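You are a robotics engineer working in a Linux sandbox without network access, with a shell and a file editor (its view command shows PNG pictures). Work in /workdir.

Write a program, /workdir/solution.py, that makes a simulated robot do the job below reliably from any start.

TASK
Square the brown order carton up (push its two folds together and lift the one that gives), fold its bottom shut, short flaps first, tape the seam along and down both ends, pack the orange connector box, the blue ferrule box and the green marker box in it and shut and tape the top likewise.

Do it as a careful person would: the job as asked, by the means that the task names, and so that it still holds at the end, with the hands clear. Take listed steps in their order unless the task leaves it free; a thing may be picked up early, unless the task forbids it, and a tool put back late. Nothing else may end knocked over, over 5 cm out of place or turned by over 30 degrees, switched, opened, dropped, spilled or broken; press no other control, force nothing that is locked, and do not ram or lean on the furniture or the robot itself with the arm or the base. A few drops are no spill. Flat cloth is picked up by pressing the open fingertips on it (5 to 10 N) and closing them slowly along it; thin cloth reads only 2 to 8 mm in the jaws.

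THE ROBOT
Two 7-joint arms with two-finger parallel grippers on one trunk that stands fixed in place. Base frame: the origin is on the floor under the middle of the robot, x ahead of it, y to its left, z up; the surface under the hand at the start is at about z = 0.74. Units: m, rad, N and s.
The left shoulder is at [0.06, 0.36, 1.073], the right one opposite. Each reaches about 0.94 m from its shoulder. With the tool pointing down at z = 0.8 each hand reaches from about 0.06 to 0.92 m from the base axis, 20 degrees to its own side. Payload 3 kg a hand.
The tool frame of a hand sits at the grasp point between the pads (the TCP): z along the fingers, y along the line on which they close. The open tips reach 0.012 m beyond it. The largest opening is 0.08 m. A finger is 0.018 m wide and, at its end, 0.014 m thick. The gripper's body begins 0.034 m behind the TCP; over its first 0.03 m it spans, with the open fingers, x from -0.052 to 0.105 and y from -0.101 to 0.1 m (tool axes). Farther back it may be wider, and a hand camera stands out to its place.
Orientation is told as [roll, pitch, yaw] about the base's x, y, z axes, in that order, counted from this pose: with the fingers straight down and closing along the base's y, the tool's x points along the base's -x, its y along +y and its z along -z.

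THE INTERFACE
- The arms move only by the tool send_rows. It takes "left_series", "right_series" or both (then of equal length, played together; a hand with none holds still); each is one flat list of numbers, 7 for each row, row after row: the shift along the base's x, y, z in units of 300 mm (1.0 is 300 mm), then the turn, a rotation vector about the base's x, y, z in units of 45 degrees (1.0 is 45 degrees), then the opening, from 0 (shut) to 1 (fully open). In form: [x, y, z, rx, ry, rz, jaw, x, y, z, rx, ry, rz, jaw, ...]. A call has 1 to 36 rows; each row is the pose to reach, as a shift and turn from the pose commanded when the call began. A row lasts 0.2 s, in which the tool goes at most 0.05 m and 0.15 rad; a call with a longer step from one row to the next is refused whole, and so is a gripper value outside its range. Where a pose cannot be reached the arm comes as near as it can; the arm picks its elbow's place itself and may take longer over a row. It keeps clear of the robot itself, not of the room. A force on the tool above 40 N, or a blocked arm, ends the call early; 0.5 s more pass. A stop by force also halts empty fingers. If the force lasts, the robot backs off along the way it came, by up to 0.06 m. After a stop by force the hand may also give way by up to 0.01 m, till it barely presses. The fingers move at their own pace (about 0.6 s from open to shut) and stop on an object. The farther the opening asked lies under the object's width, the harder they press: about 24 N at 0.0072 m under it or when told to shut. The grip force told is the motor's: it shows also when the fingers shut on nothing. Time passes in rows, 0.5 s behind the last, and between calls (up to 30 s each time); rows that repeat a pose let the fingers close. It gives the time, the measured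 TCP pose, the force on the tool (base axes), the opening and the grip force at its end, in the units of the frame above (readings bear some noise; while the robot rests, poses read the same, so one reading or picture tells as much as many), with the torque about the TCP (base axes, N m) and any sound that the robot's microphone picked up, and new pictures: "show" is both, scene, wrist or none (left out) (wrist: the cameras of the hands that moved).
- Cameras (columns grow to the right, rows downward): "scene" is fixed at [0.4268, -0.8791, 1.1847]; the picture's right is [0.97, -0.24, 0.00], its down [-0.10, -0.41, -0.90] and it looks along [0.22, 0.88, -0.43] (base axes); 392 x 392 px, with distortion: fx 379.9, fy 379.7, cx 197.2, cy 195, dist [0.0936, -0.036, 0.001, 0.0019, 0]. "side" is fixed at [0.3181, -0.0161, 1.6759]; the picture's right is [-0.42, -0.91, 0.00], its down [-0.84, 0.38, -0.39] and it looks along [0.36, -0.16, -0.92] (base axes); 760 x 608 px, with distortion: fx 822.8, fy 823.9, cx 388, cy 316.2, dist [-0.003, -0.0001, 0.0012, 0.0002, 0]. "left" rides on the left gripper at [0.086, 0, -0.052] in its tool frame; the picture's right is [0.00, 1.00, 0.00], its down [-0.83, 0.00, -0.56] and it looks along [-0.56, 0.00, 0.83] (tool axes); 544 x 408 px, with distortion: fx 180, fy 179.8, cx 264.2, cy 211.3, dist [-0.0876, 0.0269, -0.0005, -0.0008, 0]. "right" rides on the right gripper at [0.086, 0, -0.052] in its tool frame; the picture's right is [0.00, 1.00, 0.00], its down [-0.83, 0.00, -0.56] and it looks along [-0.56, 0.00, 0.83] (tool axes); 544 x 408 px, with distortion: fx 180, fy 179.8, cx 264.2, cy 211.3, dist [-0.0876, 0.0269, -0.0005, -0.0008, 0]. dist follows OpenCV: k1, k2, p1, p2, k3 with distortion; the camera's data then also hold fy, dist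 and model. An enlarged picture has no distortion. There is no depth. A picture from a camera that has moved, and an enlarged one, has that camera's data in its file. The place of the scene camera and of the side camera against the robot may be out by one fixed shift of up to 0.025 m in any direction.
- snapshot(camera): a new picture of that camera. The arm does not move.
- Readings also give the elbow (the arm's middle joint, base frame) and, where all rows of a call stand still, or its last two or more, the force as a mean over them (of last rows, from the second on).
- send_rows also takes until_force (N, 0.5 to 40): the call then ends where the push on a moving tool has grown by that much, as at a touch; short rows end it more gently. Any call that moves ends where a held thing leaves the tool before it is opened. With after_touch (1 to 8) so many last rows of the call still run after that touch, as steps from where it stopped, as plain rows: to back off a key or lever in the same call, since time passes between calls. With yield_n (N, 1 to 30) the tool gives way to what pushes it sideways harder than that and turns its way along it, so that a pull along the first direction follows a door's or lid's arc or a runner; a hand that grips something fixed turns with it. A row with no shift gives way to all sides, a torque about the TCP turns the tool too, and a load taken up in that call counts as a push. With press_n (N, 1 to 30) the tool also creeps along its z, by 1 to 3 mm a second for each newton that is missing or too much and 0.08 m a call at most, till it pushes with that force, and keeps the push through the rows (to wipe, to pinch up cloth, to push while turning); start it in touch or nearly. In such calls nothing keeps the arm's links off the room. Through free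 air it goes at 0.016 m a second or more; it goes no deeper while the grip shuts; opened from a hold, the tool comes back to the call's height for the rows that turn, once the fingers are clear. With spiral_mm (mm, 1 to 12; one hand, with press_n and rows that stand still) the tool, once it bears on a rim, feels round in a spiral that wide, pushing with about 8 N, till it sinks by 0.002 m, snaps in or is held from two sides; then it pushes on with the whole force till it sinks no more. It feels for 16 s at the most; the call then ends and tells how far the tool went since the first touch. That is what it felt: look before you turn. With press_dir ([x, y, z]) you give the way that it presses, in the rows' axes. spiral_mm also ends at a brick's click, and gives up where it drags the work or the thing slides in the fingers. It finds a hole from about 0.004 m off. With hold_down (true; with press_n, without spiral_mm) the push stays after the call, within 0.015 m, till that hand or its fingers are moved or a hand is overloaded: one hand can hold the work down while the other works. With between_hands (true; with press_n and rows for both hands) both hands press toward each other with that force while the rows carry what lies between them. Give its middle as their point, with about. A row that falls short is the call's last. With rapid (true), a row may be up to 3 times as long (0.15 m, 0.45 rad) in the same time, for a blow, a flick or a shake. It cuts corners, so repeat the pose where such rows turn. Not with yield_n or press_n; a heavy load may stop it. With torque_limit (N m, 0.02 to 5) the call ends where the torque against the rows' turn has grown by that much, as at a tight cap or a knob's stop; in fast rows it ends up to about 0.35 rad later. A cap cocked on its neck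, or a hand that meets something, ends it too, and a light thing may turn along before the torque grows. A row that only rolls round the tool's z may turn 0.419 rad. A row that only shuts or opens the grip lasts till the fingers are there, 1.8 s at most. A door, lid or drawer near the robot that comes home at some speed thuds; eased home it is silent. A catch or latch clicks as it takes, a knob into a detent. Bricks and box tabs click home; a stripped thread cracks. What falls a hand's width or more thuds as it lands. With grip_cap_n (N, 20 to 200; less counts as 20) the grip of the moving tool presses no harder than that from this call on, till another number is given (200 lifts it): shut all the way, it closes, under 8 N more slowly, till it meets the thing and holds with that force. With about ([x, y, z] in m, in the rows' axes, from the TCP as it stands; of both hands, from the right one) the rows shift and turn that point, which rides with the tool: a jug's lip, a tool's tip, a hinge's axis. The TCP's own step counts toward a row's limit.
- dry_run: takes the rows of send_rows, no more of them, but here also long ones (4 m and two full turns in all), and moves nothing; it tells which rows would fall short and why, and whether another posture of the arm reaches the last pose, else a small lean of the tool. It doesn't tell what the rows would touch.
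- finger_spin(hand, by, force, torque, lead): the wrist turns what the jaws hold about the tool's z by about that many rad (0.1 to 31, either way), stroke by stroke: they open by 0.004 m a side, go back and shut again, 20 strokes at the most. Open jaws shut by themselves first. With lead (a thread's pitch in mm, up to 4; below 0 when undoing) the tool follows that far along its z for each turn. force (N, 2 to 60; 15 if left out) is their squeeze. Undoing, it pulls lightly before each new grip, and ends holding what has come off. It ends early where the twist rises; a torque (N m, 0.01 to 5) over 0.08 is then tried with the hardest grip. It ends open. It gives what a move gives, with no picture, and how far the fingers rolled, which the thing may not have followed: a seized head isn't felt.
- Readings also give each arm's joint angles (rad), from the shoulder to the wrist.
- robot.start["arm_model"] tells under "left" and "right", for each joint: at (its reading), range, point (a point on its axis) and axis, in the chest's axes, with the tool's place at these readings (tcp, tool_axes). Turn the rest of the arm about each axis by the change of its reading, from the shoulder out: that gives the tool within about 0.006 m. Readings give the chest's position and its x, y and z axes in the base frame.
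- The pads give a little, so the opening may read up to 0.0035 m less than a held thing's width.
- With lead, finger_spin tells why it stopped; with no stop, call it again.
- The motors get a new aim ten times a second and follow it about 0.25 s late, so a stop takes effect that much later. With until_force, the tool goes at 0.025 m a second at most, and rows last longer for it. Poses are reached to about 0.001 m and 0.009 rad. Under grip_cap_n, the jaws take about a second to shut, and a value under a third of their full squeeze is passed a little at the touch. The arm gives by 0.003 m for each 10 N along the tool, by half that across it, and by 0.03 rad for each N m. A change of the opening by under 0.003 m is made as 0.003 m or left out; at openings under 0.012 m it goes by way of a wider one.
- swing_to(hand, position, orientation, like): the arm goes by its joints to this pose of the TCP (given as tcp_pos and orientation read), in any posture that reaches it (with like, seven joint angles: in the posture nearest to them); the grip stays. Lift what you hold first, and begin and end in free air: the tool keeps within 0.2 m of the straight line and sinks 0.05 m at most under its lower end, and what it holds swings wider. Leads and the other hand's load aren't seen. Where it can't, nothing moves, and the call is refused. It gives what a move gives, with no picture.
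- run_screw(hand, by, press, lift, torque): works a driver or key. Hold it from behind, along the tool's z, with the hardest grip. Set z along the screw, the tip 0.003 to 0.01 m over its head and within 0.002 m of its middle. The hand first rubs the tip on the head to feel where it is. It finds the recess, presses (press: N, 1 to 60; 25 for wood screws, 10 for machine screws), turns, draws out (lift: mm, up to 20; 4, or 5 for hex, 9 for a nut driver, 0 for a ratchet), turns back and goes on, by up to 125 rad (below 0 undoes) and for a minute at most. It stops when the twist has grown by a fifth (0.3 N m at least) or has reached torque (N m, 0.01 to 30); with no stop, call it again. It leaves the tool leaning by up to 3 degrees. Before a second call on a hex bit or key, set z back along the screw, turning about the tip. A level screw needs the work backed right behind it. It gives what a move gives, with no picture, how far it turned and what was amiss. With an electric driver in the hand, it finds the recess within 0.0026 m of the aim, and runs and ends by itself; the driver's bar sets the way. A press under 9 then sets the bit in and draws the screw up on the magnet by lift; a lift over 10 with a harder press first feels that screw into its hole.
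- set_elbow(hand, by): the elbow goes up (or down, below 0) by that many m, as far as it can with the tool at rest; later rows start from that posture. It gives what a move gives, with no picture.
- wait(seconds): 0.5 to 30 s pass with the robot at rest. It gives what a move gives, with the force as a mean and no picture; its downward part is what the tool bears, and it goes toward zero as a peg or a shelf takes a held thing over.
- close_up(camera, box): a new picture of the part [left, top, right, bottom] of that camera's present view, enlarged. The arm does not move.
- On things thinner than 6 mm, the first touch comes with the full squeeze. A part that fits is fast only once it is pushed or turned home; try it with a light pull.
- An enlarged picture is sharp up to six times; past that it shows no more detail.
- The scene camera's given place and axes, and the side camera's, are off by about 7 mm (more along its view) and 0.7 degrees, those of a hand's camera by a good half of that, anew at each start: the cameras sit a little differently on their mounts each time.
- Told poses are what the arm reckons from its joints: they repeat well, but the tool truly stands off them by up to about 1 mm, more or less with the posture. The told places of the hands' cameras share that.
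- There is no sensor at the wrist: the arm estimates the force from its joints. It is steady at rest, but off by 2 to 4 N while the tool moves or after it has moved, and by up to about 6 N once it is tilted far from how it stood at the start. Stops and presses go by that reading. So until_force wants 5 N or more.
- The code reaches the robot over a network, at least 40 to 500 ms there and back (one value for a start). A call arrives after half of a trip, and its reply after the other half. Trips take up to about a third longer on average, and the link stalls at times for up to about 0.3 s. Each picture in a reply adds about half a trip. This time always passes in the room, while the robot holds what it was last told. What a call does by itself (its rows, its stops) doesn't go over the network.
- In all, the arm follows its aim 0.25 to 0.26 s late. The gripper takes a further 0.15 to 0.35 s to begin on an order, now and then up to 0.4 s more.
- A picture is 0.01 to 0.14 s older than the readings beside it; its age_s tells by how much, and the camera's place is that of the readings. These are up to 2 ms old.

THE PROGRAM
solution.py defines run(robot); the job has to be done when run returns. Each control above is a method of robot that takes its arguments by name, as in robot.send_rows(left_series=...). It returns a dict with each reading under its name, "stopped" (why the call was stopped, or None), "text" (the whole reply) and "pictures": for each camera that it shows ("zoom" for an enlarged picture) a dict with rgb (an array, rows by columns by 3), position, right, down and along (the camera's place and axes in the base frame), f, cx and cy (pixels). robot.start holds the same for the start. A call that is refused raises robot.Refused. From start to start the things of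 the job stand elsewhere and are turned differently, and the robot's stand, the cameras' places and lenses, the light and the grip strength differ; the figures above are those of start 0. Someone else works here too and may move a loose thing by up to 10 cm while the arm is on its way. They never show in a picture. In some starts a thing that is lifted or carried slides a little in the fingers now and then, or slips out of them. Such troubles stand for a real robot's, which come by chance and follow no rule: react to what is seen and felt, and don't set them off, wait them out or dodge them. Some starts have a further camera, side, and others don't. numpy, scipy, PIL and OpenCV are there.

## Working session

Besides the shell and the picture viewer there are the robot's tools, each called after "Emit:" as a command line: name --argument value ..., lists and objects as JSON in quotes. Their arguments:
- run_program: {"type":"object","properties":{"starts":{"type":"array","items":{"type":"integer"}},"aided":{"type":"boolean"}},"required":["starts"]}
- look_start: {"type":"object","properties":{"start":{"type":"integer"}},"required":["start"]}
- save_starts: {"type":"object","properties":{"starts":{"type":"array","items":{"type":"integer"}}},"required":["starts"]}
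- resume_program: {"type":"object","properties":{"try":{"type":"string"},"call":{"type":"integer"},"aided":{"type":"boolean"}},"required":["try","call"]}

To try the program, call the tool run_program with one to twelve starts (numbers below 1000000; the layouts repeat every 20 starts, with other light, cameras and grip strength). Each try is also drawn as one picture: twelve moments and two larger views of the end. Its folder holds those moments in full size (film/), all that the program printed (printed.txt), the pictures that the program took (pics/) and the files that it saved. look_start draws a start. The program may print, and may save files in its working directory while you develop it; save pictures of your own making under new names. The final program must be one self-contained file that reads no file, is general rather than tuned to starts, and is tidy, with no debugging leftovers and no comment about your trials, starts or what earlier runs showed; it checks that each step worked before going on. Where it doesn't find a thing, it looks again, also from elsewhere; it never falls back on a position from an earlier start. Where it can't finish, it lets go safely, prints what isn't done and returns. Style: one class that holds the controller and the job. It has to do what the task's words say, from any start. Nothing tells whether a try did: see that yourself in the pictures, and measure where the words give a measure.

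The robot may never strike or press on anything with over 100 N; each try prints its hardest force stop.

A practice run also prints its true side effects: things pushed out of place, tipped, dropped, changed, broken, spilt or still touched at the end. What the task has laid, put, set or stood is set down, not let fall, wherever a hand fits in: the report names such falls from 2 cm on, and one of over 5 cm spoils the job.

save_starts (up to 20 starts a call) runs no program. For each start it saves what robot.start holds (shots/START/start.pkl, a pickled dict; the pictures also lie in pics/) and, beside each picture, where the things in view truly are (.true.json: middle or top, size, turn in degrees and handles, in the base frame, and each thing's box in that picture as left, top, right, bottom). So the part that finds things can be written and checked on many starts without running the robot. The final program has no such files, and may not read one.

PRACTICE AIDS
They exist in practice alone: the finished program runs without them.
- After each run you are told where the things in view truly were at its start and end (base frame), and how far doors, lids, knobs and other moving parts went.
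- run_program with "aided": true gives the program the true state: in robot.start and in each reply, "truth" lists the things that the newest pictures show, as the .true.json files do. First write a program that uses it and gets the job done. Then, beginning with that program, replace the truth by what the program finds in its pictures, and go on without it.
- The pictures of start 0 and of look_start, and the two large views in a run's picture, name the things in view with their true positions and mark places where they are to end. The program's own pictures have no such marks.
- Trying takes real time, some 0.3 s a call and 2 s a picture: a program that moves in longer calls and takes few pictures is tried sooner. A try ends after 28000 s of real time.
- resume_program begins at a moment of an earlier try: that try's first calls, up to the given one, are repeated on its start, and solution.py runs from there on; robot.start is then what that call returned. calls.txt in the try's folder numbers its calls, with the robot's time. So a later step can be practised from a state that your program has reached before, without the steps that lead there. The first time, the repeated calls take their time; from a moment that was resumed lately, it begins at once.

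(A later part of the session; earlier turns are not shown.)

```bash
cd /workdir && cat src/head.py src/ctrl.py
```

```text
"""Squares a folding carton up, tapes its bottom, packs three boxes into it and tapes its top.

Everything is found in the pictures of the two hand cameras, by fitting shape models to them.
Lengths are in metres and angles in degrees, in the robot's base frame.
"""
from contextlib import contextmanager, suppress
from functools import partial
from itertools import product

import cv2
import numpy as np
from scipy.ndimage import binary_closing
from scipy.spatial.transform import Rotation
from scipy.stats import theilslopes

HANDS = ('left', 'right')
X, Y, Z = np.eye(3)
TABLE = 0.74
FAST, BRISK, EASY, SLOW, CREEP = 0.048, 0.03, 0.016, 0.009, 0.005    # way of the tool in one row
ROW_TURN = 0.145                                                     # turn in one row (rad)
OPENING = 0.08

# The carton, from its middle to the middle of its walls' board.
HALF_LONG, HALF_SHORT, FLAP, BOARD = 0.112, 0.082, 0.08, 0.004
DEPTH, EDGE = 0.1, HALF_LONG + BOARD / 2
LEG = 0.046    # how far the tape goes down an end wall
FLAT_HALF, SLOT = np.array([0.19, 0.13]), -0.03
BOXES = {'green marker box': (0.1, 0.048, 0.032),
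         'blue ferrule box': (0.08, 0.05, 0.036),
         'orange connector box': (0.09, 0.052, 0.04)}
# In the order of packing: the hand's lean, the place along the carton and the hand's height at letting go.
PACKING = (('green marker box', 30, 0.06, 0.049), ('blue ferrule box', -25, -0.05, 0.053),
           ('orange connector box', 0, 0.003, 0.054))

# The tape gun in its own frame: x from the handle to the nose, z along the roller.
GUN_HALF_WIDTH, HANDLE_WIDTH, ROLLER_RADIUS = 0.029, 0.022, 0.0125
GUN_GRIP, ROLL, ROLLER = np.array([(-0.037, -0.017, -0.002), (0.0364, 0.0093, 0), (0.14, -0.05, 0)])
# How it may lie: its turn about its length, its pitch, the height of its middle and the place for the fingers.
GUN_LIES = {'right face': (0, 0, 0.029, GUN_GRIP),
            'wrong face': (180, -4, 0.027, (-0.056, 0.017, -0.008)),
            'edge, roll up': (90, -7, 0.046, (0.035, 0, 0.061)),
            'edge, nose up': (-90, -20, 0.048, (0.037, 0, 0.054)),
            'edge, handle up': (-90, 49, 0.087, (-0.076, 0, 0.17))}

# Places that both arms reach well.
FLAT_PLACE = np.array([0.47, 0.02, TABLE])
WORK_PLACE, WORK_HEADING = np.array([0.5, 0.12, TABLE]), 12
PACK_PLACE = np.array([0.465, 0.11, TABLE])
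REST = {'left': np.array([0.45, 0.28, 1.08]), 'right': np.array([0.45, -0.28, 1.08])}
MAKE_WAY, HAND_OVER = np.array([0.44, -0.66, 1.08]), np.array([0.47, -0.18, 1.08])
GUN_WAY, GUN_SPOT = np.array([0.44, -0.25, TABLE + 0.15]), np.array([0.44, -0.26, TABLE])
SHOULDERS = {'left': np.array([0.06, 0.36, TABLE]), 'right': np.array([0.06, -0.36, TABLE])}    # seen from above
WRIST_MIDDLE = {'left': -70, 'right': 70}    # the yaw at which the last joint is in mid-range
ELBOW_OUT = (-0.2, 0.8, 0.6, 1.5, 0.0, 1.6, -2.5)    # joint angles, the same for either arm
LEVEL_HAND = (0.3, 0.4, -0.2, 2.4, 1.8, 1.4, -0.5)
PARKING = [np.array([x, 0.325, TABLE]) for x in (0.8, 0.72, 0.64)]
LEFT_SIDE, RIGHT_SIDE = (0.52, 0.18), (0.52, -0.5)    # middles of the table that each hand serves
OUTLOOK = {'left': ((0.3, -0.05, 0), (0.7, 0.45, 2)), 'right': ((0.3, -0.65, 0), (0.6, -0.15, 2))}

# How far a guess may be off: a thing's x, y and heading; a camera's place and turn (rad) on its mount.
SPREADS, MOUNT_SPREADS = (0.02, 0.02, 15), (0.002, 0.002, 0.005, 0.004, 0.004, 0.004)


def turn(axis, degrees):
    return Rotation.from_rotvec(np.asarray(axis) * np.radians(degrees)).as_matrix()


def rotvec(rotation):
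    return Rotation.from_matrix(rotation).as_rotvec()


def along(heading):
    return turn(Z, heading) @ X


def wrap(angle, period=360):
    return (angle + period / 2) % period - period / 2


def frame(z, x):
    return np.column_stack([x, np.cross(z, x), z])


def upright(yaw=0):
    """The tool with its fingers down; at yaw 0 they close along y and the camera is behind."""
    return frame(-Z, -along(yaw))


def leaning(toward, lean, camera=-1, down=-Z):
    """The tool with its fingers tipped from `down` to `toward`; camera=1 puts the camera ahead."""
    sin, cos = np.sin(np.radians(lean)), np.cos(np.radians(lean))
    return frame(toward * sin + down * cos, camera * (toward * cos - down * sin))


def wrist_turn(hand, start, goal):
    """The turn from one attitude of the tool to another; a wide one goes the way round that the wrist allows."""
    swing = rotvec(goal @ start.T)
    if abs(swing[2]) > 2.3:
        yaw = wrap(np.degrees(np.arctan2(-start[1, 0], -start[0, 0])) - WRIST_MIDDLE[hand])
        if abs(yaw + np.degrees(swing[2])) > 180:
            return swing * (1 - 2 * np.pi / np.linalg.norm(swing))
    return swing


def to(position=None, rotation=None, jaw=None, pace=FAST):
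    """A waypoint; what is left out stays as it was."""
    return position, rotation, jaw, pace


def tip_at(point, rotation, camera=-1, pace=FAST):
    """A waypoint that puts the leading edge of the open fingertips on a point."""
    return to(point - rotation @ (0.009 * camera, 0, 0.012), rotation, 1, pace)


def on_flap(hinge, inward, angle, radius, gap):
    """A point over the outer face of a flap that is folded inward from upright by `angle`."""
    sin, cos = np.sin(np.radians(angle)), np.cos(np.radians(angle))
    return hinge + inward * (radius * sin - gap * cos) + Z * (radius * cos + gap * sin)


GUN_HOLD = upright(0)    # the tool's axes in the gun's frame


class CartonPacker:
    """Controller and job. A step that fails raises RuntimeError, a slip InterruptedError."""

    def __init__(self, robot):
        self.robot = robot
        self.reading = robot.start
        self.heard = ''
        self.aim = {hand: (*self.pose(hand), 1.0) for hand in HANDS}
        self.failures = RuntimeError, InterruptedError, robot.Refused
        self.mounts = {hand: np.zeros(6) for hand in HANDS}
        self.boxes, self.sizes = {}, dict(BOXES)    # where each box is, and its size as it lies
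        self.gun = self.gun_home = self.gun_in_hand = None
        self.gun_lie = 'right face'
        self.centre = self.heading = self.height = None    # of the carton
        self.flaps = np.zeros(4)

    # ---------------------------------------------------------------- controller

    def pose(self, hand):
        rotation = Rotation.from_euler('xyz', self.reading[hand + '_orientation']).as_matrix()
        return np.array(self.reading[hand + '_tcp_pos']), rotation @ upright()

    def width(self, hand):
        return self.reading[hand + '_grip_width']

    def adopt_pose(self, hands):
        """Takes the measured pose for the commanded one, as the robot does after a stop or a press."""
        for hand in hands:
            self.aim[hand] = (*self.pose(hand), self.aim[hand][2])

    def send(self, series, **options):
        self.reading = self.robot.send_rows(**{hand + '_series': rows for hand, rows in series.items()}, **options)
        text, stopped = self.reading['text'], self.reading['stopped']
        self.heard += ' '.join(line for line in text.splitlines() if line.startswith('heard'))
        if stopped or 'press_n' in options or 'out of reach' in text:
            self.adopt_pose(series)
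        if stopped and 'left the tool' in stopped:
            raise InterruptedError(stopped)
        if stopped and 'until_force' not in options:
            raise RuntimeError(stopped)

    @staticmethod
    def rows_through(starts, paths):
        """Straight rows through each path's waypoints; all paths pass their n-th waypoint together."""
        now, rows = dict(starts), {key: [] for key in paths}
        for index in range(max(map(len, paths.values()))):
            legs, count = {}, 1
            for key, path in paths.items():
                *goal, pace = path[index] if index < len(path) else to()
                goal = [old if new is None else new for old, new in zip(now[key], goal)]
                legs[key] = goal[0] - now[key][0], wrist_turn(key, now[key][1], goal[1]), goal[2]
                need = max(np.linalg.norm(legs[key][0]) / pace, np.linalg.norm(legs[key][1]) / ROW_TURN)
                count = max(count, int(np.ceil(need - 1e-6)))
            for key, (shift, swing, jaw) in legs.items():
                position, rotation, _ = now[key]
                rows[key] += [(position + shift * part, Rotation.from_rotvec(swing * part).as_matrix() @ rotation, jaw)
                              for part in np.arange(1, count + 1) / count]
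                now[key] = rows[key][-1]
        return rows

    @staticmethod
    def as_series(rows, start):
        return [float(number) for position, rotation, jaw in rows
                for number in (*(position - start[0]) / 0.3, *rotvec(rotation @ start[1].T) / (np.pi / 4), jaw)]

    def move(self, left=(), right=(), **options):
        """Leads the hands through their waypoints."""
        paths = {hand: path for hand, path in zip(HANDS, (left, right)) if path}
        self.heard = ''
        while any(paths.values()):
            rows = self.rows_through(self.aim, paths)
            count = min(36, *map(len, rows.values()))
            for hand in paths:
                turned = [np.linalg.norm(rotvec(row[1] @ self.aim[hand][1].T)) for row in rows[hand][:count]]
                count = next((index for index in range(1, count) if turned[index] > 2.9), count)
            series = {hand: self.as_series(rows[hand][:count], self.aim[hand]) for hand in paths}
            for hand in paths:
                self.aim[hand], paths[hand] = rows[hand][count - 1], [to(*row) for row in rows[hand][count:]]
            self.send(series, **options)

    def reach(self, hand, position, force=10):
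        """Goes to a position feeling its way; tells whether it got there without a touch."""
        self.move(**{hand: [to(position, pace=EASY)]}, until_force=force)
        return not self.reading['stopped']

    def move_both(self, waypoints, inward, *settings):
        """Mirror-image moves: waypoints(inward, *setting) for the left hand, with -inward for the right."""
        self.move(*([waypoints(side * inward, *setting) for setting in settings] for side in (1, -1)))

    def retreat(self):
        """Opens both hands and draws them back and up."""
        def way(position, rotation, _):
            clear = position - rotation[:, 2] * 0.04
            return [*[to(jaw=1)] * 4, to(clear, pace=EASY), to(np.maximum(clear, Z * 1.1), pace=BRISK)]

        self.move(*(way(*self.aim[hand]) for hand in HANDS))

    def carry(self, middle, path, force):
        """Carries what is clamped between the hands; the path shifts and turns its middle."""
        start = (np.zeros(3), np.eye(3), 1.0)
        series = self.as_series(self.rows_through({'middle': start}, {'middle': path})['middle'], start)
        self.send({hand: series for hand in HANDS}, between_hands=True, press_n=force,
                  about=[float(number) for number in middle - self.pose('right')[0]])

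    def swing(self, hand, position, rotation, posture):
        """Goes to a pose in free air by the joints, ending near the given posture."""
        self.reading = self.robot.swing_to(
            hand=hand, position=[float(number) for number in position], like=list(posture),
            orientation=[float(number) for number in Rotation.from_matrix(rotation @ upright().T).as_euler('xyz')])
        self.adopt_pose([hand])
        if self.reading['stopped']:
            raise RuntimeError(self.reading['stopped'])

    def untwist(self, *hands):
        """Straight moves slowly wind the upper arm round; this brings the elbow back over the arm."""
        for hand in hands:
            joints = self.reading[hand + '_joint angles']
            if abs(joints[2]) > 0.4:
                self.swing(hand, *self.aim[hand][:2], (joints[0] + joints[2], 0, 0, 2.3, 0, 0.9, joints[6]))
```

```bash
cd /workdir && cat src/see.py src/look.py
```

```text
# -------------------------------------------------------------------- shape models
# A model is a list of convex parts, each a colour and its corner points, drawn in that order.

def block(low, high):
    return np.array(list(product(*zip(low, high))), float)


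def disc(centre, radius, half_height):
    return np.array([centre + along(angle) * radius + Z * height
                     for angle in range(0, 360, 15) for height in (-half_height, half_height)])


def placed(parts, x, y, heading, rise=0.0):
    return [(colour, points @ turn(Z, heading).T + (x, y, TABLE + rise)) for colour, points in parts]


def on_table(pose):
    """x, y and heading as a point on the table and a heading."""
    return np.array([pose[0], pose[1], TABLE]), pose[2]


def box_model(name, size):
    return [(name, block(np.multiply(size, (-0.5, -0.5, 0)), np.multiply(size, (0.5, 0.5, 1))))]


def flat_model():
    """The flat carton; the fold that gives lies along +x and a little off the table."""
    length, width = FLAT_HALF
    return [('card', np.vstack([block((-length + 0.001, -width, 0.003), (-length + 0.001, width, 0.005)),
                                block((SLOT, -width, 0.006), (length, width, 0.0125))]))]


def sleeve_model(angle):
    """The carton lying on a long wall, with its end walls at an angle to the table."""
    wall = turn(Y, -angle) @ X * HALF_SHORT
    floor = block((-EDGE, -FLAT_HALF[1], wall[2] + 0.003), (EDGE, FLAT_HALF[1], wall[2] + 0.003))
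    return [('card', np.vstack([floor - wall, floor + wall]))]


def carton_model(height, skew, *flaps):
    """The standing carton; its upper flaps (far, left, near, right) are folded in by the given angles."""
    long, short = X * HALF_LONG, along(90 + skew) * (HALF_SHORT + 0.001)
    rim = np.array([long - short, long + short, short - long, -long - short]) + Z * (height - BOARD)
    parts = [('card', np.vstack([rim, rim * (1, 1, 0)]))]
    for side, angle in enumerate(flaps):
        ends = rim[[side, (side + 1) % 4]] - Z * (BOARD, 0)[side % 2]
        crease = (ends[1] - ends[0]) / np.linalg.norm(ends[1] - ends[0])
        hinge = ends + np.outer((0.005, -0.005), crease)
        parts.append(('card', np.vstack([on_flap(hinge, np.cross(Z, crease), angle, radius, gap)
                                         for radius in (0, FLAP) for gap in (-0.001, 0.001)])))
    return parts


def gun_model(lie):
    """What shows of the gun's handle, roll, hub and side plate as it lies on the table."""
    twist, pitch, rise, _ = GUN_LIES[lie]
    parts, roll = [('blue', block((-0.154, -0.028, -0.014), (-0.026, -0.006, 0.014)))], disc(ROLL, 0.0515, 0.024)
    if 'edge' in lie:
        parts.append(('orange', np.vstack([roll, disc(ROLLER, ROLLER_RADIUS, 0.024)])))
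    else:
        parts += [('orange', roll), ('blue', disc(ROLL + turn(X, twist) @ Z * 0.025, 0.0365, 0.002))]
    if lie == 'wrong face':
        plate = np.array([(-0.04, 0.025, 0), (0.066, 0.025, 0), (0.153, -0.053, 0), (-0.04, -0.031, 0)])
        parts.append(('pale', plate - Z * 0.027))
    return [(colour, points @ (turn(Y, pitch) @ turn(X, twist)).T + Z * rise) for colour, points in parts]


# -------------------------------------------------------------------- fitting models to pictures

def make_view(picture, mount, cut):
    """A hand picture without distortion, as one map per colour, cut off at a slope below its middle."""
    def above(values, level, width):
        return np.clip(0.5 + (values - level) / width, 0, 1)

    lens = np.array([[picture['f'], 0, picture['cx']], [0, picture['fy'], picture['cy']], [0, 0, 1]])
    white = np.median(picture['rgb'][-24:, 200:-200], axis=(0, 1))    # the gripper's body
    rgb = cv2.undistort(picture['rgb'], lens, np.array(picture['dist'], float)) * (white[1] / white)
    red, green, blue = np.log(rgb[:int(picture['cy'] + cut * picture['f'])] + 8).astype(np.float32).transpose(2, 0, 1)
    warmth = red - blue
    maps = {'orange': above(warmth, 0.85, 0.3), 'blue': above(-warmth, 0.3, 0.3),
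            'green': above(green - np.maximum(red, blue), 0.15, 0.15)}
    maps['card'] = above(warmth, 0.3, 0.3) - above(warmth, 1.2, 0.3) / 2
    maps['pale'] = above(blue - np.percentile(blue, 30), 0.45, 0.3) * above(-warmth, -0.35, 0.2)
    for name in BOXES:
        own = maps[name.split()[0]]
        whole = np.minimum(own + maps['pale'] * cv2.dilate(own, np.ones((25, 25))), 1)
        maps[name] = cv2.morphologyEx(whole, cv2.MORPH_CLOSE, np.ones((5, 5)))
    return dict(maps, warmth=warmth, light=green, lens=lens, mount=mount, position=np.array(picture['position']),
                axes=np.array([picture[key] for key in ('right', 'down', 'along')]))


def project(view, points):
    """The pixels of points; `mount` is the shift and turn by which the camera sits off its told place."""
    local = (points - view['position']) @ view['axes'].T - view['mount'][:3]
    pixels = (local + np.cross(view['mount'][3:], local)) @ view['lens'].T
    return pixels[..., :2] / np.maximum(pixels[..., 2:], 0.005)


def read(image, pixels):
    """An image's values at an array of pixels; nan outside it."""
    return cv2.remap(image.astype(np.float32), pixels.astype(np.float32), None, cv2.INTER_LINEAR, borderValue=np.nan)


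def sample(views, colour, points):
    """The mean of a map at an array of points in space, over the views that show them; nan where none does."""
    values = np.array([read(view[colour], project(view, points)) for view in views])
    count = np.isfinite(values).sum(0)
    return np.nansum(values, 0) / np.where(count, count, np.nan)


def draw(view, parts):
    """One mask for each colour of a model."""
    masks = {colour: np.zeros(view['light'].shape, np.uint8) for colour, _ in parts}
    for colour, points in parts:
        outline = cv2.convexHull(np.round(project(view, points) * 16).astype(np.int32))
        for other, mask in masks.items():
            cv2.fillConvexPoly(mask, outline, int(other == colour), shift=4)
    return masks


def match_outline(view, parts, reach):
    """Pairs points on a model's outlines with edges of their colour that lie within reach (pixels).

    Returns how many points are in view, and a function that tells how far a changed model misses the edges.
    """
    masks, offsets = draw(view, parts), np.arange(-reach - 2, reach + 3)
    pairs, in_view = [], 0
    for number, (colour, corners) in enumerate(parts):
        pixels = project(view, corners)
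        ring = cv2.convexHull(pixels.astype(np.float32), returnPoints=False)[:, 0]
        sides = pixels[np.roll(ring, -1)] - pixels[ring]
        lengths = np.linalg.norm(sides, axis=1) + 1e-9
        counts = np.clip(lengths / 3, 1, 150).astype(int)
        part = np.concatenate([(np.arange(count) + 0.5) / count for count in counts])[:, None]
        start, end = (np.eye(len(corners))[np.repeat(ends, counts)] for ends in (ring, np.roll(ring, -1)))
        blends, normals = start + (end - start) * part, np.repeat(sides[:, ::-1] * (1, -1) / lengths[:, None], counts, 0)
        spots = project(view, blends @ corners)
        lines = spots[:, None] + normals[:, None] * offsets[:, None]
        drawn, seen = read(masks[colour], lines), read(view[colour], lines)
        visible = drawn[:, reach] - drawn[:, reach + 4] > 0.7
        drops, middles = np.nan_to_num(seen[:, :-4] - seen[:, 4:]).clip(0), offsets[2:-2]
        best = middles[(drops * (1 - 0.4 * (middles / reach) ** 2)).argmax(1)]
        drops *= abs(middles - best[:, None]) <= 3
        good = visible & (drops.max(1) > 0.55)
        edges = (spots[good] * normals[good]).sum(1) + drops[good] @ middles / drops[good].sum(1)
        pairs.append((number, blends[good], normals[good], edges))
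        in_view += visible.sum()
    return in_view, lambda view, parts: np.concatenate([
        (project(view, blends @ parts[number][1]) * normals).sum(1) - edges for number, blends, normals, edges in pairs])


def adjust(scene, start, spreads, reaches):
    """Changes the numbers that make a scene, a list of views with their models, till the outlines match.

    The spreads tell how far each number may be expected to be off. Returns the numbers, and the share
    of the outlines that then lies on edges.
    """
    def miss(numbers):
        return np.concatenate([match(*seen) for match, seen in zip(matches, scene(*numbers))])

    numbers, spreads = np.array(start, float), np.array(spreads)
    for reach in reaches:
        in_view, matches = zip(*(match_outline(*seen, reach) for seen in scene(*numbers)))
        misses = miss(numbers)
        slopes = np.array([miss(numbers + step) - misses for step in np.diag(spreads) / 100]) * 100
        weighted = slopes * 0.1 / (1 + (misses * 4 / reach) ** 2)
        numbers -= spreads * np.linalg.solve(weighted @ slopes.T + np.eye(len(spreads)),
                                             weighted @ misses + (numbers - start) / spreads)
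    return numbers, np.sum(abs(miss(numbers)) < 2.5) / max(sum(in_view), 20)


def fit(views, model, start, spreads, reaches=(24, 24, 16, 12, 8, 6, 5, 5)):
    return adjust(lambda *numbers: product(views, [model(*numbers)]), start, spreads, reaches)


def search(views, parts, around, reach):
    """The place and heading, within reach of a point, at which a model's plan covers its colours best."""
    cell, heights = 0.004, {colour: TABLE + points[:, 2].mean() for colour, points in parts}
    half = int(max(np.linalg.norm(points[:, :2], axis=1).max() for _, points in parts) / cell) + 1
    offsets = np.arange(-int(reach / cell) - half, int(reach / cell) + half + 1) * cell
    grid = np.dstack(np.broadcast_arrays(around[0] + offsets, around[1] + offsets[:, None], 0))
    plans = {colour: np.nan_to_num(2 * sample(views, colour, grid + Z * height) - 1, nan=-0.3).astype(np.float32)
             for colour, height in heights.items()}
    above = dict(light=np.zeros((2 * half + 1,) * 2), position=-Z * 100, axes=np.eye(3), mount=np.zeros(6),
                 lens=np.array([[100 / cell, 0, half], [0, 100 / cell, half], [0, 0, 1]]))
    found = []
    for heading in range(-180, 180, 4):
        score = sum(cv2.matchTemplate(plans[colour], mask.astype(np.float32), cv2.TM_CCORR)
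                    for colour, mask in draw(above, placed(parts, 0, 0, heading)).items())
        row, column = np.unravel_index(score.argmax(), score.shape)
        found.append((score.max(), *grid[row + half, column + half, :2], heading))
    return max(found)[1:]


def locate(views, parts, around, reach):
    """Finds a rigid thing on the table: its x, y and heading, and how well it fits as far as it is in view."""
    pose, match = fit(views, partial(placed, parts), search(views, parts, around, reach), SPREADS)
    middles = np.array([[corners.mean(0) for _, corners in placed(parts, *pose)]])
    return pose, match * np.isfinite(sample(views, 'light', middles)).mean()


def locate_flat(views, around, reach):
    """Finds the flat carton; the dark slots between its flaps tell which way round it lies."""
    def darkness(heading):
        lines = np.array([[(SLOT + off, side * out, 0.0125) for off in np.linspace(-0.012, 0.012, 13)]
                          for side in (1, -1) for out in np.linspace(0.065, 0.115, 6)])
        light = np.array([sample([view], 'light', placed([(None, lines)], x, y, heading)[0][1]) for view in views])
        depth = np.median(light, -1) - light.min(-1)
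        return np.nansum(depth) / max(np.isfinite(depth).sum(), 1)

    (x, y, heading), _ = locate(views, flat_model(), around, reach)
    heading = max(heading, heading + 180, key=darkness)
    return fit(views, partial(placed, flat_model()), (x, y, wrap(heading)), SPREADS, (6, 5, 5))


def handle_points(view):
    """Points along the top of the handle that the hand holds; its width in a row tells how far off it is."""
    (focal, _, middle), (_, _, level) = view['lens'][:2]
    column, lit = int(middle), view['light'] > 3.3
    blue = lit & (view['warmth'] < np.median(view['warmth'][lit[:, column], column]) + 0.3)
    blue = binary_closing(blue, np.ones((1, 25))) & lit[:, [column]]
    depths = focal * HANDLE_WIDTH / np.maximum(blue[:, column:].argmin(1) + blue[:, column - 1::-1].argmin(1), 1)
    local = [(0, depth * (row - level) / focal, depth) for row, depth in enumerate(depths) if 0.026 < depth < 0.07]
    return view['position'] + (np.reshape(local, (-1, 3)) + view['mount'][:3]) @ view['axes']

    # ---------------------------------------------------------------- looking

    def look(self, *hands, cut=0.22):
        """Views of the hands' cameras; the usual cut leaves out the rows that show the fingers."""
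        return [make_view(self.robot.snapshot(camera=hand)['pictures'][hand], self.mounts[hand], cut) for hand in hands]

    def overlook(self, centre, height, spread=0.17):
        """Brings the hands to either side above a place and returns their views of it."""
        self.move(*([to(centre + (-0.05, side * spread, height), leaning(X, 10), 1)] for side in (1, -1)))
        self.adopt_pose(HANDS)
        self.untwist(*HANDS)
        return self.look(*HANDS)

    def survey(self):
        """Finds the carton, the gun and the boxes and, from their known shapes, how the cameras sit."""
        def scene(*numbers):
            mounts, poses = np.reshape(numbers[:12], (2, 6)), np.reshape(numbers[12:], (-1, 3))
            parts = [part for model, pose in zip(models, poses) for part in placed(model, *pose)]
            return [(dict(view, mount=mounts[index % 2]), parts) for index, view in enumerate(views)]

        models, views = [flat_model(), gun_model(self.gun_lie), *(box_model(*box) for box in BOXES.items())], []
        for x, spread in ((0.47, 0.27), (0.58, 0.33), (0.38, 0.2)):
            views += self.overlook(np.array([x, -0.07, TABLE]), 0.36, spread)
            self.move([to(np.array([x + 0.03, spread - 0.07, 1.02]), upright(-90))],
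                      [to(np.array([x + 0.03, -spread - 0.09, 1.06]), upright(90))])
            views += self.look(*HANDS)
            found = [locate_flat(views, (0.5, -0.1), 0.35), locate(views, models[1], RIGHT_SIDE, 0.3),
                     *(locate(views, model, LEFT_SIDE, 0.33) for model in models[2:])]
            if min(match for _, match in found) > 0.2:
                break
        else:
            raise RuntimeError('could not find the carton, the tape gun and all three boxes')
        numbers, _ = adjust(scene, np.concatenate([np.zeros(12), *(pose for pose, _ in found)]),
                            MOUNT_SPREADS * 2 + SPREADS * len(found), (10, 8, 6, 5, 5))
        self.mounts = dict(zip(HANDS, numbers[:12].reshape(2, 6)))
        (self.centre, self.heading), self.gun, *boxes = map(on_table, numbers[12:].reshape(-1, 3))
        self.boxes = dict(zip(BOXES, boxes))

    def seek(self, hand, models, around):
        """Which of some models lies near a place, and how; looks again from higher up and from all sides."""
        for place in (None, (-0.06, 0), (-0.06, 0.12), (-0.06, -0.12), (0.12, 0), (-0.2, 0)):
            if place:
                self.move(**{hand: [to(self.aim[hand][0] * (1, 1, 0) + Z * (TABLE + 0.34), jaw=1),
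                                    to(np.clip(around + (*place, 0.34), *OUTLOOK[hand]), upright())]})
            views = self.look(hand)
            found = {key: locate(views, parts, around, 0.3 if place else 0.13) for key, parts in models.items()}
            best = max(found, key=lambda key: found[key][1])
            if found[best][1] > 0.5:
                return best, on_table(found[best][0])
        raise RuntimeError('lost sight of what the %s hand was to take' % hand)

    def find_box(self, name):
        """Finds a box, which may have tipped onto its side."""
        length, width, height = BOXES[name]
        models = {size: box_model(name, size) for size in ((length, width, height), (length, height, width))}
        self.sizes[name], self.boxes[name] = self.seek('left', models, self.boxes[name][0])

    def box_between_fingers(self, name):
        centre, heading = self.boxes[name]
        (x, y, *_), match = fit(self.look('left'), partial(placed, box_model(name, self.sizes[name])),
                                (*centre[:2], heading, 0), (*SPREADS, 0.003))
        return match > 0.3 and np.hypot(x - centre[0], y - centre[1]) < 0.008

    def find_gun(self, hand):
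        self.gun_lie, self.gun = self.seek(hand, {lie: gun_model(lie) for lie in GUN_LIES}, self.gun[0])

    def handle_in_fingers(self):
        """Height and tilt of the gun's handle in the right hand."""
        position, rotation = self.pose('right')
        x, _, z = ((handle_points(*self.look('right', cut=0.7)) - position) @ rotation).T
        if len(x) < 100:    # it has swung too near the camera to be seen
            return np.array([0.01, 16])
        slope, height = theilslopes(-z, x, method='joint')[:2]
        return np.array([height, np.degrees(np.arctan(slope))])

    def find_flat_carton(self):
        """Looks at the flat carton from both sides, from higher up if need be."""
        for height, reach in ((0.23, 0.13), (0.36, 0.35)):
            self.move(*([to(self.centre + (0, side * 0.17, height), leaning(-side * Y, 15), 1)] for side in (1, -1)))
            self.adopt_pose(HANDS)
            self.untwist(*HANDS)
            pose, match = locate_flat(self.look(*HANDS), self.centre, reach)
            if match > 0.35:
                self.centre, self.heading = on_table(pose)
                return
        raise RuntimeError('lost sight of the flat carton')

    def fit_carton(self, views, model, guess, spreads):
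        """Fits a model near the carton's last place, then farther off; returns its own numbers if it is there."""
        for off in product((0, -0.06, 0.06), (0, -0.06, 0.06), (0, -30, 30)):
            numbers, match = fit(views, lambda x, y, heading, *own: placed(model(*own), x, y, heading),
                                 (*np.add((*self.centre[:2], self.heading), off), *guess), SPREADS + spreads)
            if match > 0.65:
                self.centre, self.heading = on_table(numbers[:3])
                return numbers[3:]
        return None

    def find_carton(self, short, long, back=0.0):
        """Finds the standing carton and its flaps' angles, expected as given; returns the views."""
        def misfit(side, angle):
            flaps = np.where(np.arange(4) == side, angle, self.flaps)
            parts = placed(carton_model(self.height, skew, *flaps), *self.centre[:2], self.heading)
            return sum(abs(draw(view, parts)['card'] - view['card']).sum() for view in views) + 8 * abs(angle - self.flaps[side])

        for rise, flaps in ((0.17, (short, long) * 2), (0.22, (short, long) * 2), (0.17, self.flaps)):
            views = self.overlook(self.centre - X * back, self.height + rise + 0.06 * (long < 90))
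            found = self.fit_carton(views, partial(carton_model, self.height), (0, *flaps), (8, 3, 3, 3, 3))
            if found is not None:
                skew, self.flaps = found[0], found[1:]
                self.flaps = np.array([min((self.flaps[side], *range(-60, 91, 10)), key=partial(misfit, side)) for side in range(4)])
                return views
        raise RuntimeError('the carton is not as it should be')

    def near_half_taped(self, views):
        """Whether tape shows all along the seam's near half and down the near wall."""
        top, ahead, left = self.axes(self.height)
        line = np.array([*(top - ahead * place for place in np.linspace(0, EDGE - 0.01, 12)),
                         *(top - ahead * EDGE - Z * drop for drop in np.linspace(0.012, LEG - 0.012, 4))])
        warmth = sample(views, 'warmth', line[:, None] + left * np.array([-0.009, 0.009, -0.05, 0.05])[:, None])
        return np.all(warmth[:, :2].min(1) - warmth[:, 2:].mean(1) > 0.12)

    def boxes_inside(self, views):
        """The boxes whose colour shows in the carton's opening."""
        opening = placed([('opening', block((-0.1, -0.07, self.height), (0.1, 0.07, self.height)))], *self.centre[:2], self.heading)
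        return {name for name in BOXES
                if sum((draw(view, opening)['opening'] * view[name.split()[0]]).sum() for view in views) > 60}
```

```bash
cd /workdir && sed -n 1,290p src/job.py
```

```text
    # ---------------------------------------------------------------- the small boxes

    def pick_box(self, name, least_lean):
        """Takes a box across its width with the left hand, looking again on the way down; returns place and lean."""
        for attempt in range(6):
            centre, heading = self.boxes[name]
            x, y, _ = centre - SHOULDERS['left']
            lean = np.interp(np.hypot(x, y), (0.25, 0.35), (30, 0))    # the arm cannot fold up any nearer
            handy = np.degrees(np.arctan2(y, x)) if lean else -75
            heading = handy + wrap(heading - handy, 180)
            hold = leaning(-along(heading), lean, 1)
            back = hold[:, 2] * -0.13
            self.move([to(np.maximum(centre + back, self.aim['left'][0] * Z), hold, 1), to(centre + back)])
            self.find_box(name)
            (centre, seen), (_, width, height), lean = self.boxes[name], self.sizes[name], max(lean, least_lean)
            if np.linalg.norm(self.aim['left'][0] - centre - back) > 0.03:
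                continue
            grip = centre + Z * (height - np.interp(lean, (0, 17), (0.011, 0.002)))
            jaw = (width + (0.015 if attempt < 2 else 0.009)) / OPENING
            self.move([to(centre + Z * (height + 0.028), leaning(-along(heading + wrap(seen - heading, 180)), lean, 1), jaw)])
            if self.reach('left', grip) and self.box_between_fingers(name):
                self.move([to(jaw=0)])
                if abs(self.width('left') - width) < 0.008:
                    return grip, lean
            self.move([to(jaw=jaw), to(grip + Z * 0.1)])
        raise RuntimeError('could not take the ' + name)

    def carry_box(self, name, path):
        """Leads the held box along a path and tells whether it stayed in the hand; if not, finds it."""
        try:
            self.move(path)
            return True
        except InterruptedError:
            below = self.aim['left'][0] * (1, 1, 0) + Z * TABLE
            self.move([to(below + Z * 0.3, jaw=1)])
            self.boxes[name] = below, self.boxes[name][1]
            self.find_box(name)
            return False

    def park_box(self, name):
        def room(place):
            return min(np.linalg.norm(place - centre) for other, (centre, _) in self.boxes.items() if other != name)

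        grip, lean = self.pick_box(name, 0)
        place = next((place for place in PARKING if room(place) > 0.075), max(PARKING, key=room))
        goal = place + Z * (grip[2] - TABLE + 0.001)
        self.boxes[name] = place, -90
        return self.carry_box(name, [to(grip + Z * 0.05), to(goal + Z * 0.05, leaning(Y, lean, 1)), to(goal + Z * 0.008),
                                     to(goal, pace=SLOW), to(jaw=0.88), to(goal + Z * 0.09)])

    def clear_work_place(self):
        for name in sorted(BOXES, key=lambda name: np.linalg.norm(self.boxes[name][0] - PARKING[1])):
            self.repeat(partial(self.park_box, name), 'could not set the %s aside' % name)

    # ---------------------------------------------------------------- squaring up

    def lay_flat_carton(self):
        """Slides the flat carton before the robot, with the fold that gives to the right."""
        def press(inward, part, height, pace):
            spot = turn(Z, swing * part) @ inward
            return to(self.centre + (FLAT_PLACE - self.centre) * part - spot * reach + Z * (height + 0.012),
                      leaning(spot, 0), 0, pace)

        for _ in range(7):
            self.find_flat_carton()
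            swing = wrap(-90 - self.heading)
            if abs(swing) < 4 and np.linalg.norm(self.centre - FLAT_PLACE) < 0.02:
                return
            swing = np.clip(swing, -50, 50)
            inward = along(-90 - swing / 2)
            reach = 1 / np.max(np.abs(turn(Z, -self.heading) @ inward)[:2] / (FLAT_HALF - 0.035))
            self.move_both(press, inward, (0, 0.09, FAST), (0, 0.02, FAST), (0, 0.007, CREEP),
                           (0.5, 0.007, EASY), (1, 0.007, EASY), (1, 0.06, FAST))
            self.centre, self.heading = FLAT_PLACE, self.heading + swing
        raise RuntimeError('could not slide the flat carton into place')

    def square_up(self):
        """Pushes the folds together, lifts the one that gives and folds it past square to tire the creases."""
        self.lay_flat_carton()
        right = along(self.heading)
        floor = self.centre - right * 0.08    # middle of the wall that stays on the table

        def stop(place, height, lean, pace=FAST):
            return tip_at(floor + right * place + Z * height, leaning(right, lean), pace=pace)

        def fold(place, height, lean, pace=FAST):
            return tip_at(floor + right * place + Z * height, leaning(-right, lean), pace=pace)

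        def lift(angle, bite, sag, lean, pace=SLOW):
            sin, cos = np.sin(np.radians(angle)), np.cos(np.radians(angle))
            return fold(0.11 + 0.16 * cos - bite, 0.003 + 0.16 * sin - sag, lean, pace)

        self.move([stop(-0.125, 0.06, 0), stop(-0.122, 0.015, 8), stop(-0.122, 0.0037, 8, CREEP),
                   stop(-0.105, 0.0037, 8, 0.003)],
                  [fold(0.285, 0.06, 0), fold(0.282, 0.015, 8), fold(0.282, 0.008, 8), fold(0.263, 0.008, 8)])
        self.move([to()] * 5 + [stop(-0.108, 0.009, 20), stop(-0.11, 0.015, 33), to()],
                  [lift(8, 0.007, 0, 8), lift(15, 0.005, 0.001, 8), lift(25, 0.002, 0.002, 8), lift(35, 0, 0.003, 8),
                   lift(45, -0.002, 0.004, 8), lift(60, -0.003, 0.005, 0), lift(75, -0.004, 0.006, -8),
                   lift(88, -0.005, 0.006, -17)])
        self.move([stop(-0.2, 0.05, 30), stop(-0.25, 0.18, 10)])
        self.move(right=[*(lift(angle, -0.005, 0.005, -17, 0.012) for angle in (100, 115, 126)),
                         *(lift(angle, -0.012, 0.001, -17, EASY) for angle in (115, 100, 85)),
                         lift(70, -0.012, 0.001, -10, EASY), lift(60, -0.03, -0.04, 0, BRISK)])
        self.centre = floor + right * 0.01
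        found = self.fit_carton(self.overlook(self.centre, 0.33), sleeve_model, (60,), (15,))
        return found is not None and found[0] > 45

    # ---------------------------------------------------------------- handling the carton

    def axes(self, height=0.0):
        """The carton's middle at a height, its long axis (away from the robot) and its short one (to the left)."""
        return self.centre + Z * height, along(self.heading), along(self.heading + 90)

    @staticmethod
    def clamp(axis, inward, middle, half, roll, lean, pace=FAST):
        """A hand lying nearly level against a wall, rolled about the axis between the hands."""
        return tip_at(middle - inward * half, leaning(inward, lean, 1, turn(axis, roll) @ -Z), 1, pace)

    def level_hands(self, axis, middle):
        """Brings both hands, lying nearly level, to either side above a point."""
        for hand, side in zip(HANDS, (1, -1)):
            self.swing(hand, *self.clamp(axis, side * axis, middle + Z * 0.1, 0.19, 45, 65)[:2], LEVEL_HAND)

    def stand_up(self):
        """Squeezes the lying sleeve square and stands it on its top flaps."""
        right = along(self.heading)
        middle, goal = self.centre + Z * 0.09, FLAT_PLACE + (0.03, 0.06, 0.1315)
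        shift, clamp = goal - middle, partial(self.clamp, right)
        self.level_hands(right, middle)
        self.move_both(clamp, right, (middle + Z * 0.01, 0.16, 45, 77),
                       (middle, 0.14, 45, 77, EASY), (middle, 0.11, 45, 77, CREEP))
        self.carry(middle, [to(Z * 0.04, pace=EASY), to(Z * 0.08, turn(right, -30), pace=0.02),
                            to(shift / 2 + Z * 0.06, turn(right, -60), pace=0.02),
                            to(shift + Z * 0.02, turn(right, -90), pace=0.02), to(shift + Z * 0.004, pace=SLOW)], 15)
        self.move_both(clamp, right, (goal, 0.109, -45, 77, 0.003), (goal, 0.122, -45, 77, CREEP),
                       (goal, 0.17, -45, 77), (goal + Z * 0.12, 0.2, -45, 50))
        self.centre, self.heading = on_table((*goal[:2], self.heading + 180))
        self.height = FLAP + DEPTH + 0.0055
        self.find_carton(0, 0)

    def turn_by_flap(self):
        """Takes the carton by its near long flap, which still stands up, and turns it to the work place."""
        def flap(part, rise, pace):
            heading = self.heading + (WORK_HEADING - self.heading) * part
            centre = self.centre + (WORK_PLACE - self.centre) * part
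            return to(centre + along(heading + 90) * HALF_SHORT + Z * (self.height + FLAP - 0.022 + rise),
                      upright(heading - 180), pace=pace)

        self.move([to(*flap(0, 0.06, FAST)[:2], 0.6), flap(0, 0, BRISK), to(jaw=0)], [to(REST['right'])])
        turned = self.width('left') > 0.001
        with suppress(InterruptedError):
            if turned:
                self.move([flap(0, 0.003, FAST), *(flap(part, 0.003, EASY) for part in (0.25, 0.5, 0.75, 1)), flap(1, 0, FAST)])
        self.move([to(jaw=0.6), to(self.aim['left'][0] + Z * 0.06)])
        if turned:
            position, rotation, _ = self.aim['left']
            self.heading = np.degrees(np.arctan2(rotation[1, 0], rotation[0, 0]))
            self.centre = position * (1, 1, 0) + Z * TABLE - along(self.heading + 90) * HALF_SHORT
        self.find_carton(0, 0)
        return np.linalg.norm(self.centre - WORK_PLACE) < 0.035 and abs(self.heading - WORK_HEADING) < 12

    def shift(self):
        """Cages two opposite corners in the open fingers and slides the carton toward the work place and heading."""
        swing = WORK_HEADING - self.heading
        if np.linalg.norm(self.centre - WORK_PLACE) < 0.02 and abs(swing) < 7:
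            return True
        swing /= 1 + abs(swing) // 105
        half = np.array([HALF_LONG, HALF_SHORT, 0]) + BOARD / 2

        def cage(signs, part, gap, rise, pace):
            rotation = turn(Z, self.heading + swing * part)
            corner = self.centre + (WORK_PLACE - self.centre) * part + rotation @ (signs * half)
            inward = -rotation @ signs / np.sqrt(2)
            return to(corner + inward * (0.031 - gap) + Z * (self.height - 0.014 + rise), leaning(inward, 0), 1, pace)

        corners = [np.array([x, y, 0]) for x in (1, -1) for y in (1, -1)]
        leftmost = max(corners, key=lambda signs: Y @ turn(Z, self.heading + swing / 2) @ (signs * half))
        self.move_both(cage, leftmost, (0, 0.016, 0.1, FAST), (0, 0.016, 0, BRISK), (0, 0.001, 0, CREEP),
                       *((part, 0.001, 0, EASY) for part in np.arange(1, 7) / 6), (1, 0.012, 0, SLOW), (1, 0.016, 0.1, FAST))
        self.centre, self.heading = WORK_PLACE, self.heading + swing
        self.find_carton(*self.flaps[:2])
        return False

    def turn_over(self):
        """Rolls the carton onto its far end and on onto its taped bottom."""
        middle, ahead, left = self.axes(0.125)
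        right, clamp = -left, partial(self.clamp, -left)

        def roll(middle, goal):
            shift = goal - middle
            self.carry(middle, [to(Z * 0.03, pace=EASY), to(Z * 0.055, turn(right, -30), pace=0.02),
                                to(shift / 2 + Z * 0.058, turn(right, -60), pace=0.02),
                                to(shift + Z * 0.02, turn(right, -90), pace=0.02),
                                to(shift + Z * 0.004, pace=SLOW)], 12)

        self.level_hands(right, middle)
        self.move_both(clamp, right, (middle, 0.13, 45, 77),
                       (middle, 0.1, 45, 77, EASY), (middle, 0.081, 45, 77, CREEP))
        on_end = PACK_PLACE + Z * 0.1145
        roll(middle, on_end)
        middle, goal = on_end - ahead * 0.012 + Z * 0.015, PACK_PLACE + Z * 0.071 + ahead * 0.015
        self.move_both(clamp, right, (on_end, 0.08, -45, 77, 0.003), (on_end, 0.1, -45, 77, CREEP))
        self.adopt_pose(HANDS)
        self.move_both(clamp, right, (on_end + Z * 0.02, 0.11, -45, 77), (middle + Z * 0.02, 0.11, 22, 77),
                       (middle + Z * 0.02, 0.11, 90, 77), (middle, 0.1, 90, 77, EASY), (middle, 0.081, 90, 77, CREEP))
        roll(middle, goal)
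        self.move_both(clamp, right, (goal, 0.08, 0, 77, 0.003), (goal, 0.1, 0, 77, CREEP), (goal, 0.13, 0, 77),
                       (goal + Z * 0.18, 0.19, -30, 50))
        self.centre, self.height = PACK_PLACE, DEPTH + 0.008
        self.find_carton(0, 0)

    # ---------------------------------------------------------------- the flaps

    def long_flap(self, inward, angle, radius, pace=SLOW):
        """A waypoint with both fingertips on the outside of a long flap."""
        hinge, rotation = self.centre + Z * (self.height - 0.0045) - inward * HALF_SHORT, leaning(inward, 40)
        return to(on_flap(hinge, inward, angle, radius, 0.0135) - rotation[:, 2] * 0.003, rotation, 1, pace)

    def bend_flaps(self, waypoints, axis, way, short, long):
        """Both hands bend the two flaps across an axis, till the short and the long flaps stand about as given."""
        for _ in range(3):
            try:
                self.move_both(waypoints, -self.axes()[axis], *way)
            except RuntimeError:
                self.retreat()
            self.find_carton(short, long)
            if max(abs(self.flaps - (short, long) * 2)) < 20:
                return
        raise RuntimeError('the flaps do not stay as they are bent')

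    def press_long_flaps(self, *approach):
        """Creases both long flaps down; they spring back half way."""
        self.bend_flaps(self.long_flap, 2, [*approach, (75, 0.055), (90, 0.055), (90, 0.055),
                                            (60, 0.056, 0.02), (30, 0.06, 0.02), (0, 0.13, FAST)], 90, 43)

    def fold_bottom(self):
        """Folds the short flaps in, so far that they stay down, and then the long flaps over them."""
        def short_flap(inward, angle, radius, lean=12, pace=SLOW):
            fingers = leaning(inward, lean)[:, 2]
            tip = on_flap(self.centre + Z * (self.height - 0.0085) - inward * HALF_LONG, inward, angle, radius, 0.01)
            return to(tip + leaning(inward, lean)[:, 0] * 0.047 - fingers * 0.004,
                      frame(fingers, np.cross(inward, Z)), 1, pace)

        way = [(-30, 0.11, 12, FAST), (-15, 0.06, 12, BRISK), (0, 0.06), (30, 0.058), (60, 0.05), (90, 0.045), (110, 0.042),
               (130, 0.04, 6), (150, 0.037, 3), (160, 0.035, 0), (168, 0.035, 0), (140, 0.035, 3, EASY),
               (100, 0.04, 8, EASY), (70, 0.04, 12, EASY), (30, 0.05, 12, BRISK), (0, 0.12, 12, FAST)]
        self.bend_flaps(short_flap, 1, way, 90, 0)
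        self.press_long_flaps((-15, 0.17, FAST), (-40, 0.12, FAST), (-20, 0.06, BRISK), (0, 0.06), (20, 0.06), (40, 0.058), (60, 0.056))

    def spread_top(self):
        """Bends the top flaps outward, so that a hand gets down to the carton's floor."""
        def inside(half, inward, angle, radius, gap=0.0125, pace=SLOW):
            hinge = self.centre + Z * (self.height - 0.006) - inward * half
            return to(on_flap(hinge, inward, angle, radius, -gap), leaning(inward, 22), 1, pace)

        way = [(0, 0.13, 0.028, FAST), (0, 0.073, 0.028, BRISK), (0, 0.073), (-25, 0.072), (-45, 0.063), (-70, 0.058),
               (-92, 0.058), (-60, 0.06, 0.0125, 0.02), (-30, 0.08, 0.0125, BRISK), (0, 0.15, 0.0125, FAST)]
        self.bend_flaps(partial(inside, HALF_SHORT), 2, way, 0, -44)
        self.bend_flaps(partial(inside, HALF_LONG), 1, way, -44, -44)

    def fold_top(self):
        """Folds the short flaps in and holds them there while the first long flap comes over them."""
        def short_flap(inward, angle, radius, pace=SLOW):
            hinge = self.centre + Z * (self.height - 0.008) - inward * HALF_LONG
            rotation = leaning(inward, 25, -np.sign(inward[0]))
            return to(on_flap(hinge, inward, angle, radius, 0.0135) - rotation[:, 2] * 0.003, rotation, 1, pace)

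        way = [(-35, 0.15, FAST), (-52, 0.11, FAST), (-55, 0.075, EASY), (-40, 0.066), (-20, 0.062), (0, 0.06), (30, 0.058),
               (60, 0.052), (90, 0.047), (118, 0.045), (90, 0.047, EASY), (50, 0.055, EASY), (10, 0.08, BRISK), (-10, 0.15, FAST)]
        self.bend_flaps(short_flap, 1, way, 56, -44)
        top, _, left = self.axes(self.height)
        hold = top + left * 0.04
        reach = [(-50, 0.15, FAST), (-75, 0.11, FAST)]
        rise = [(-72, 0.062, EASY), (-45, 0.06), (-20, 0.06), (0, 0.06), (20, 0.06), (40, 0.058), (60, 0.056), (72, 0.055)]
        self.move([to(hold + Z * 0.14, frame(-Z, left), 1), to(hold + Z * 0.07), to(hold + Z * 0.006, pace=SLOW)],
                  [self.long_flap(left, *setting) for setting in reach])
        self.move(right=[self.long_flap(left, *setting) for setting in rise])
        self.move([to(hold + left * 0.015 + Z * 0.1, pace=BRISK), *(self.long_flap(-left, *setting) for setting in reach + rise)])
        self.press_long_flaps()

    # ---------------------------------------------------------------- packing

    def pack_box(self, name, lean, place, height):
        """Sets a box on the carton's floor; the hand leans to clear the end walls."""
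        floor, ahead, left = self.axes()
        offset = self.boxes[name][0] - floor
        if abs(offset @ ahead) < HALF_LONG and abs(offset @ left) < HALF_SHORT:
            print('the %s slipped out of the fingers into the carton' % name)
            return True
```

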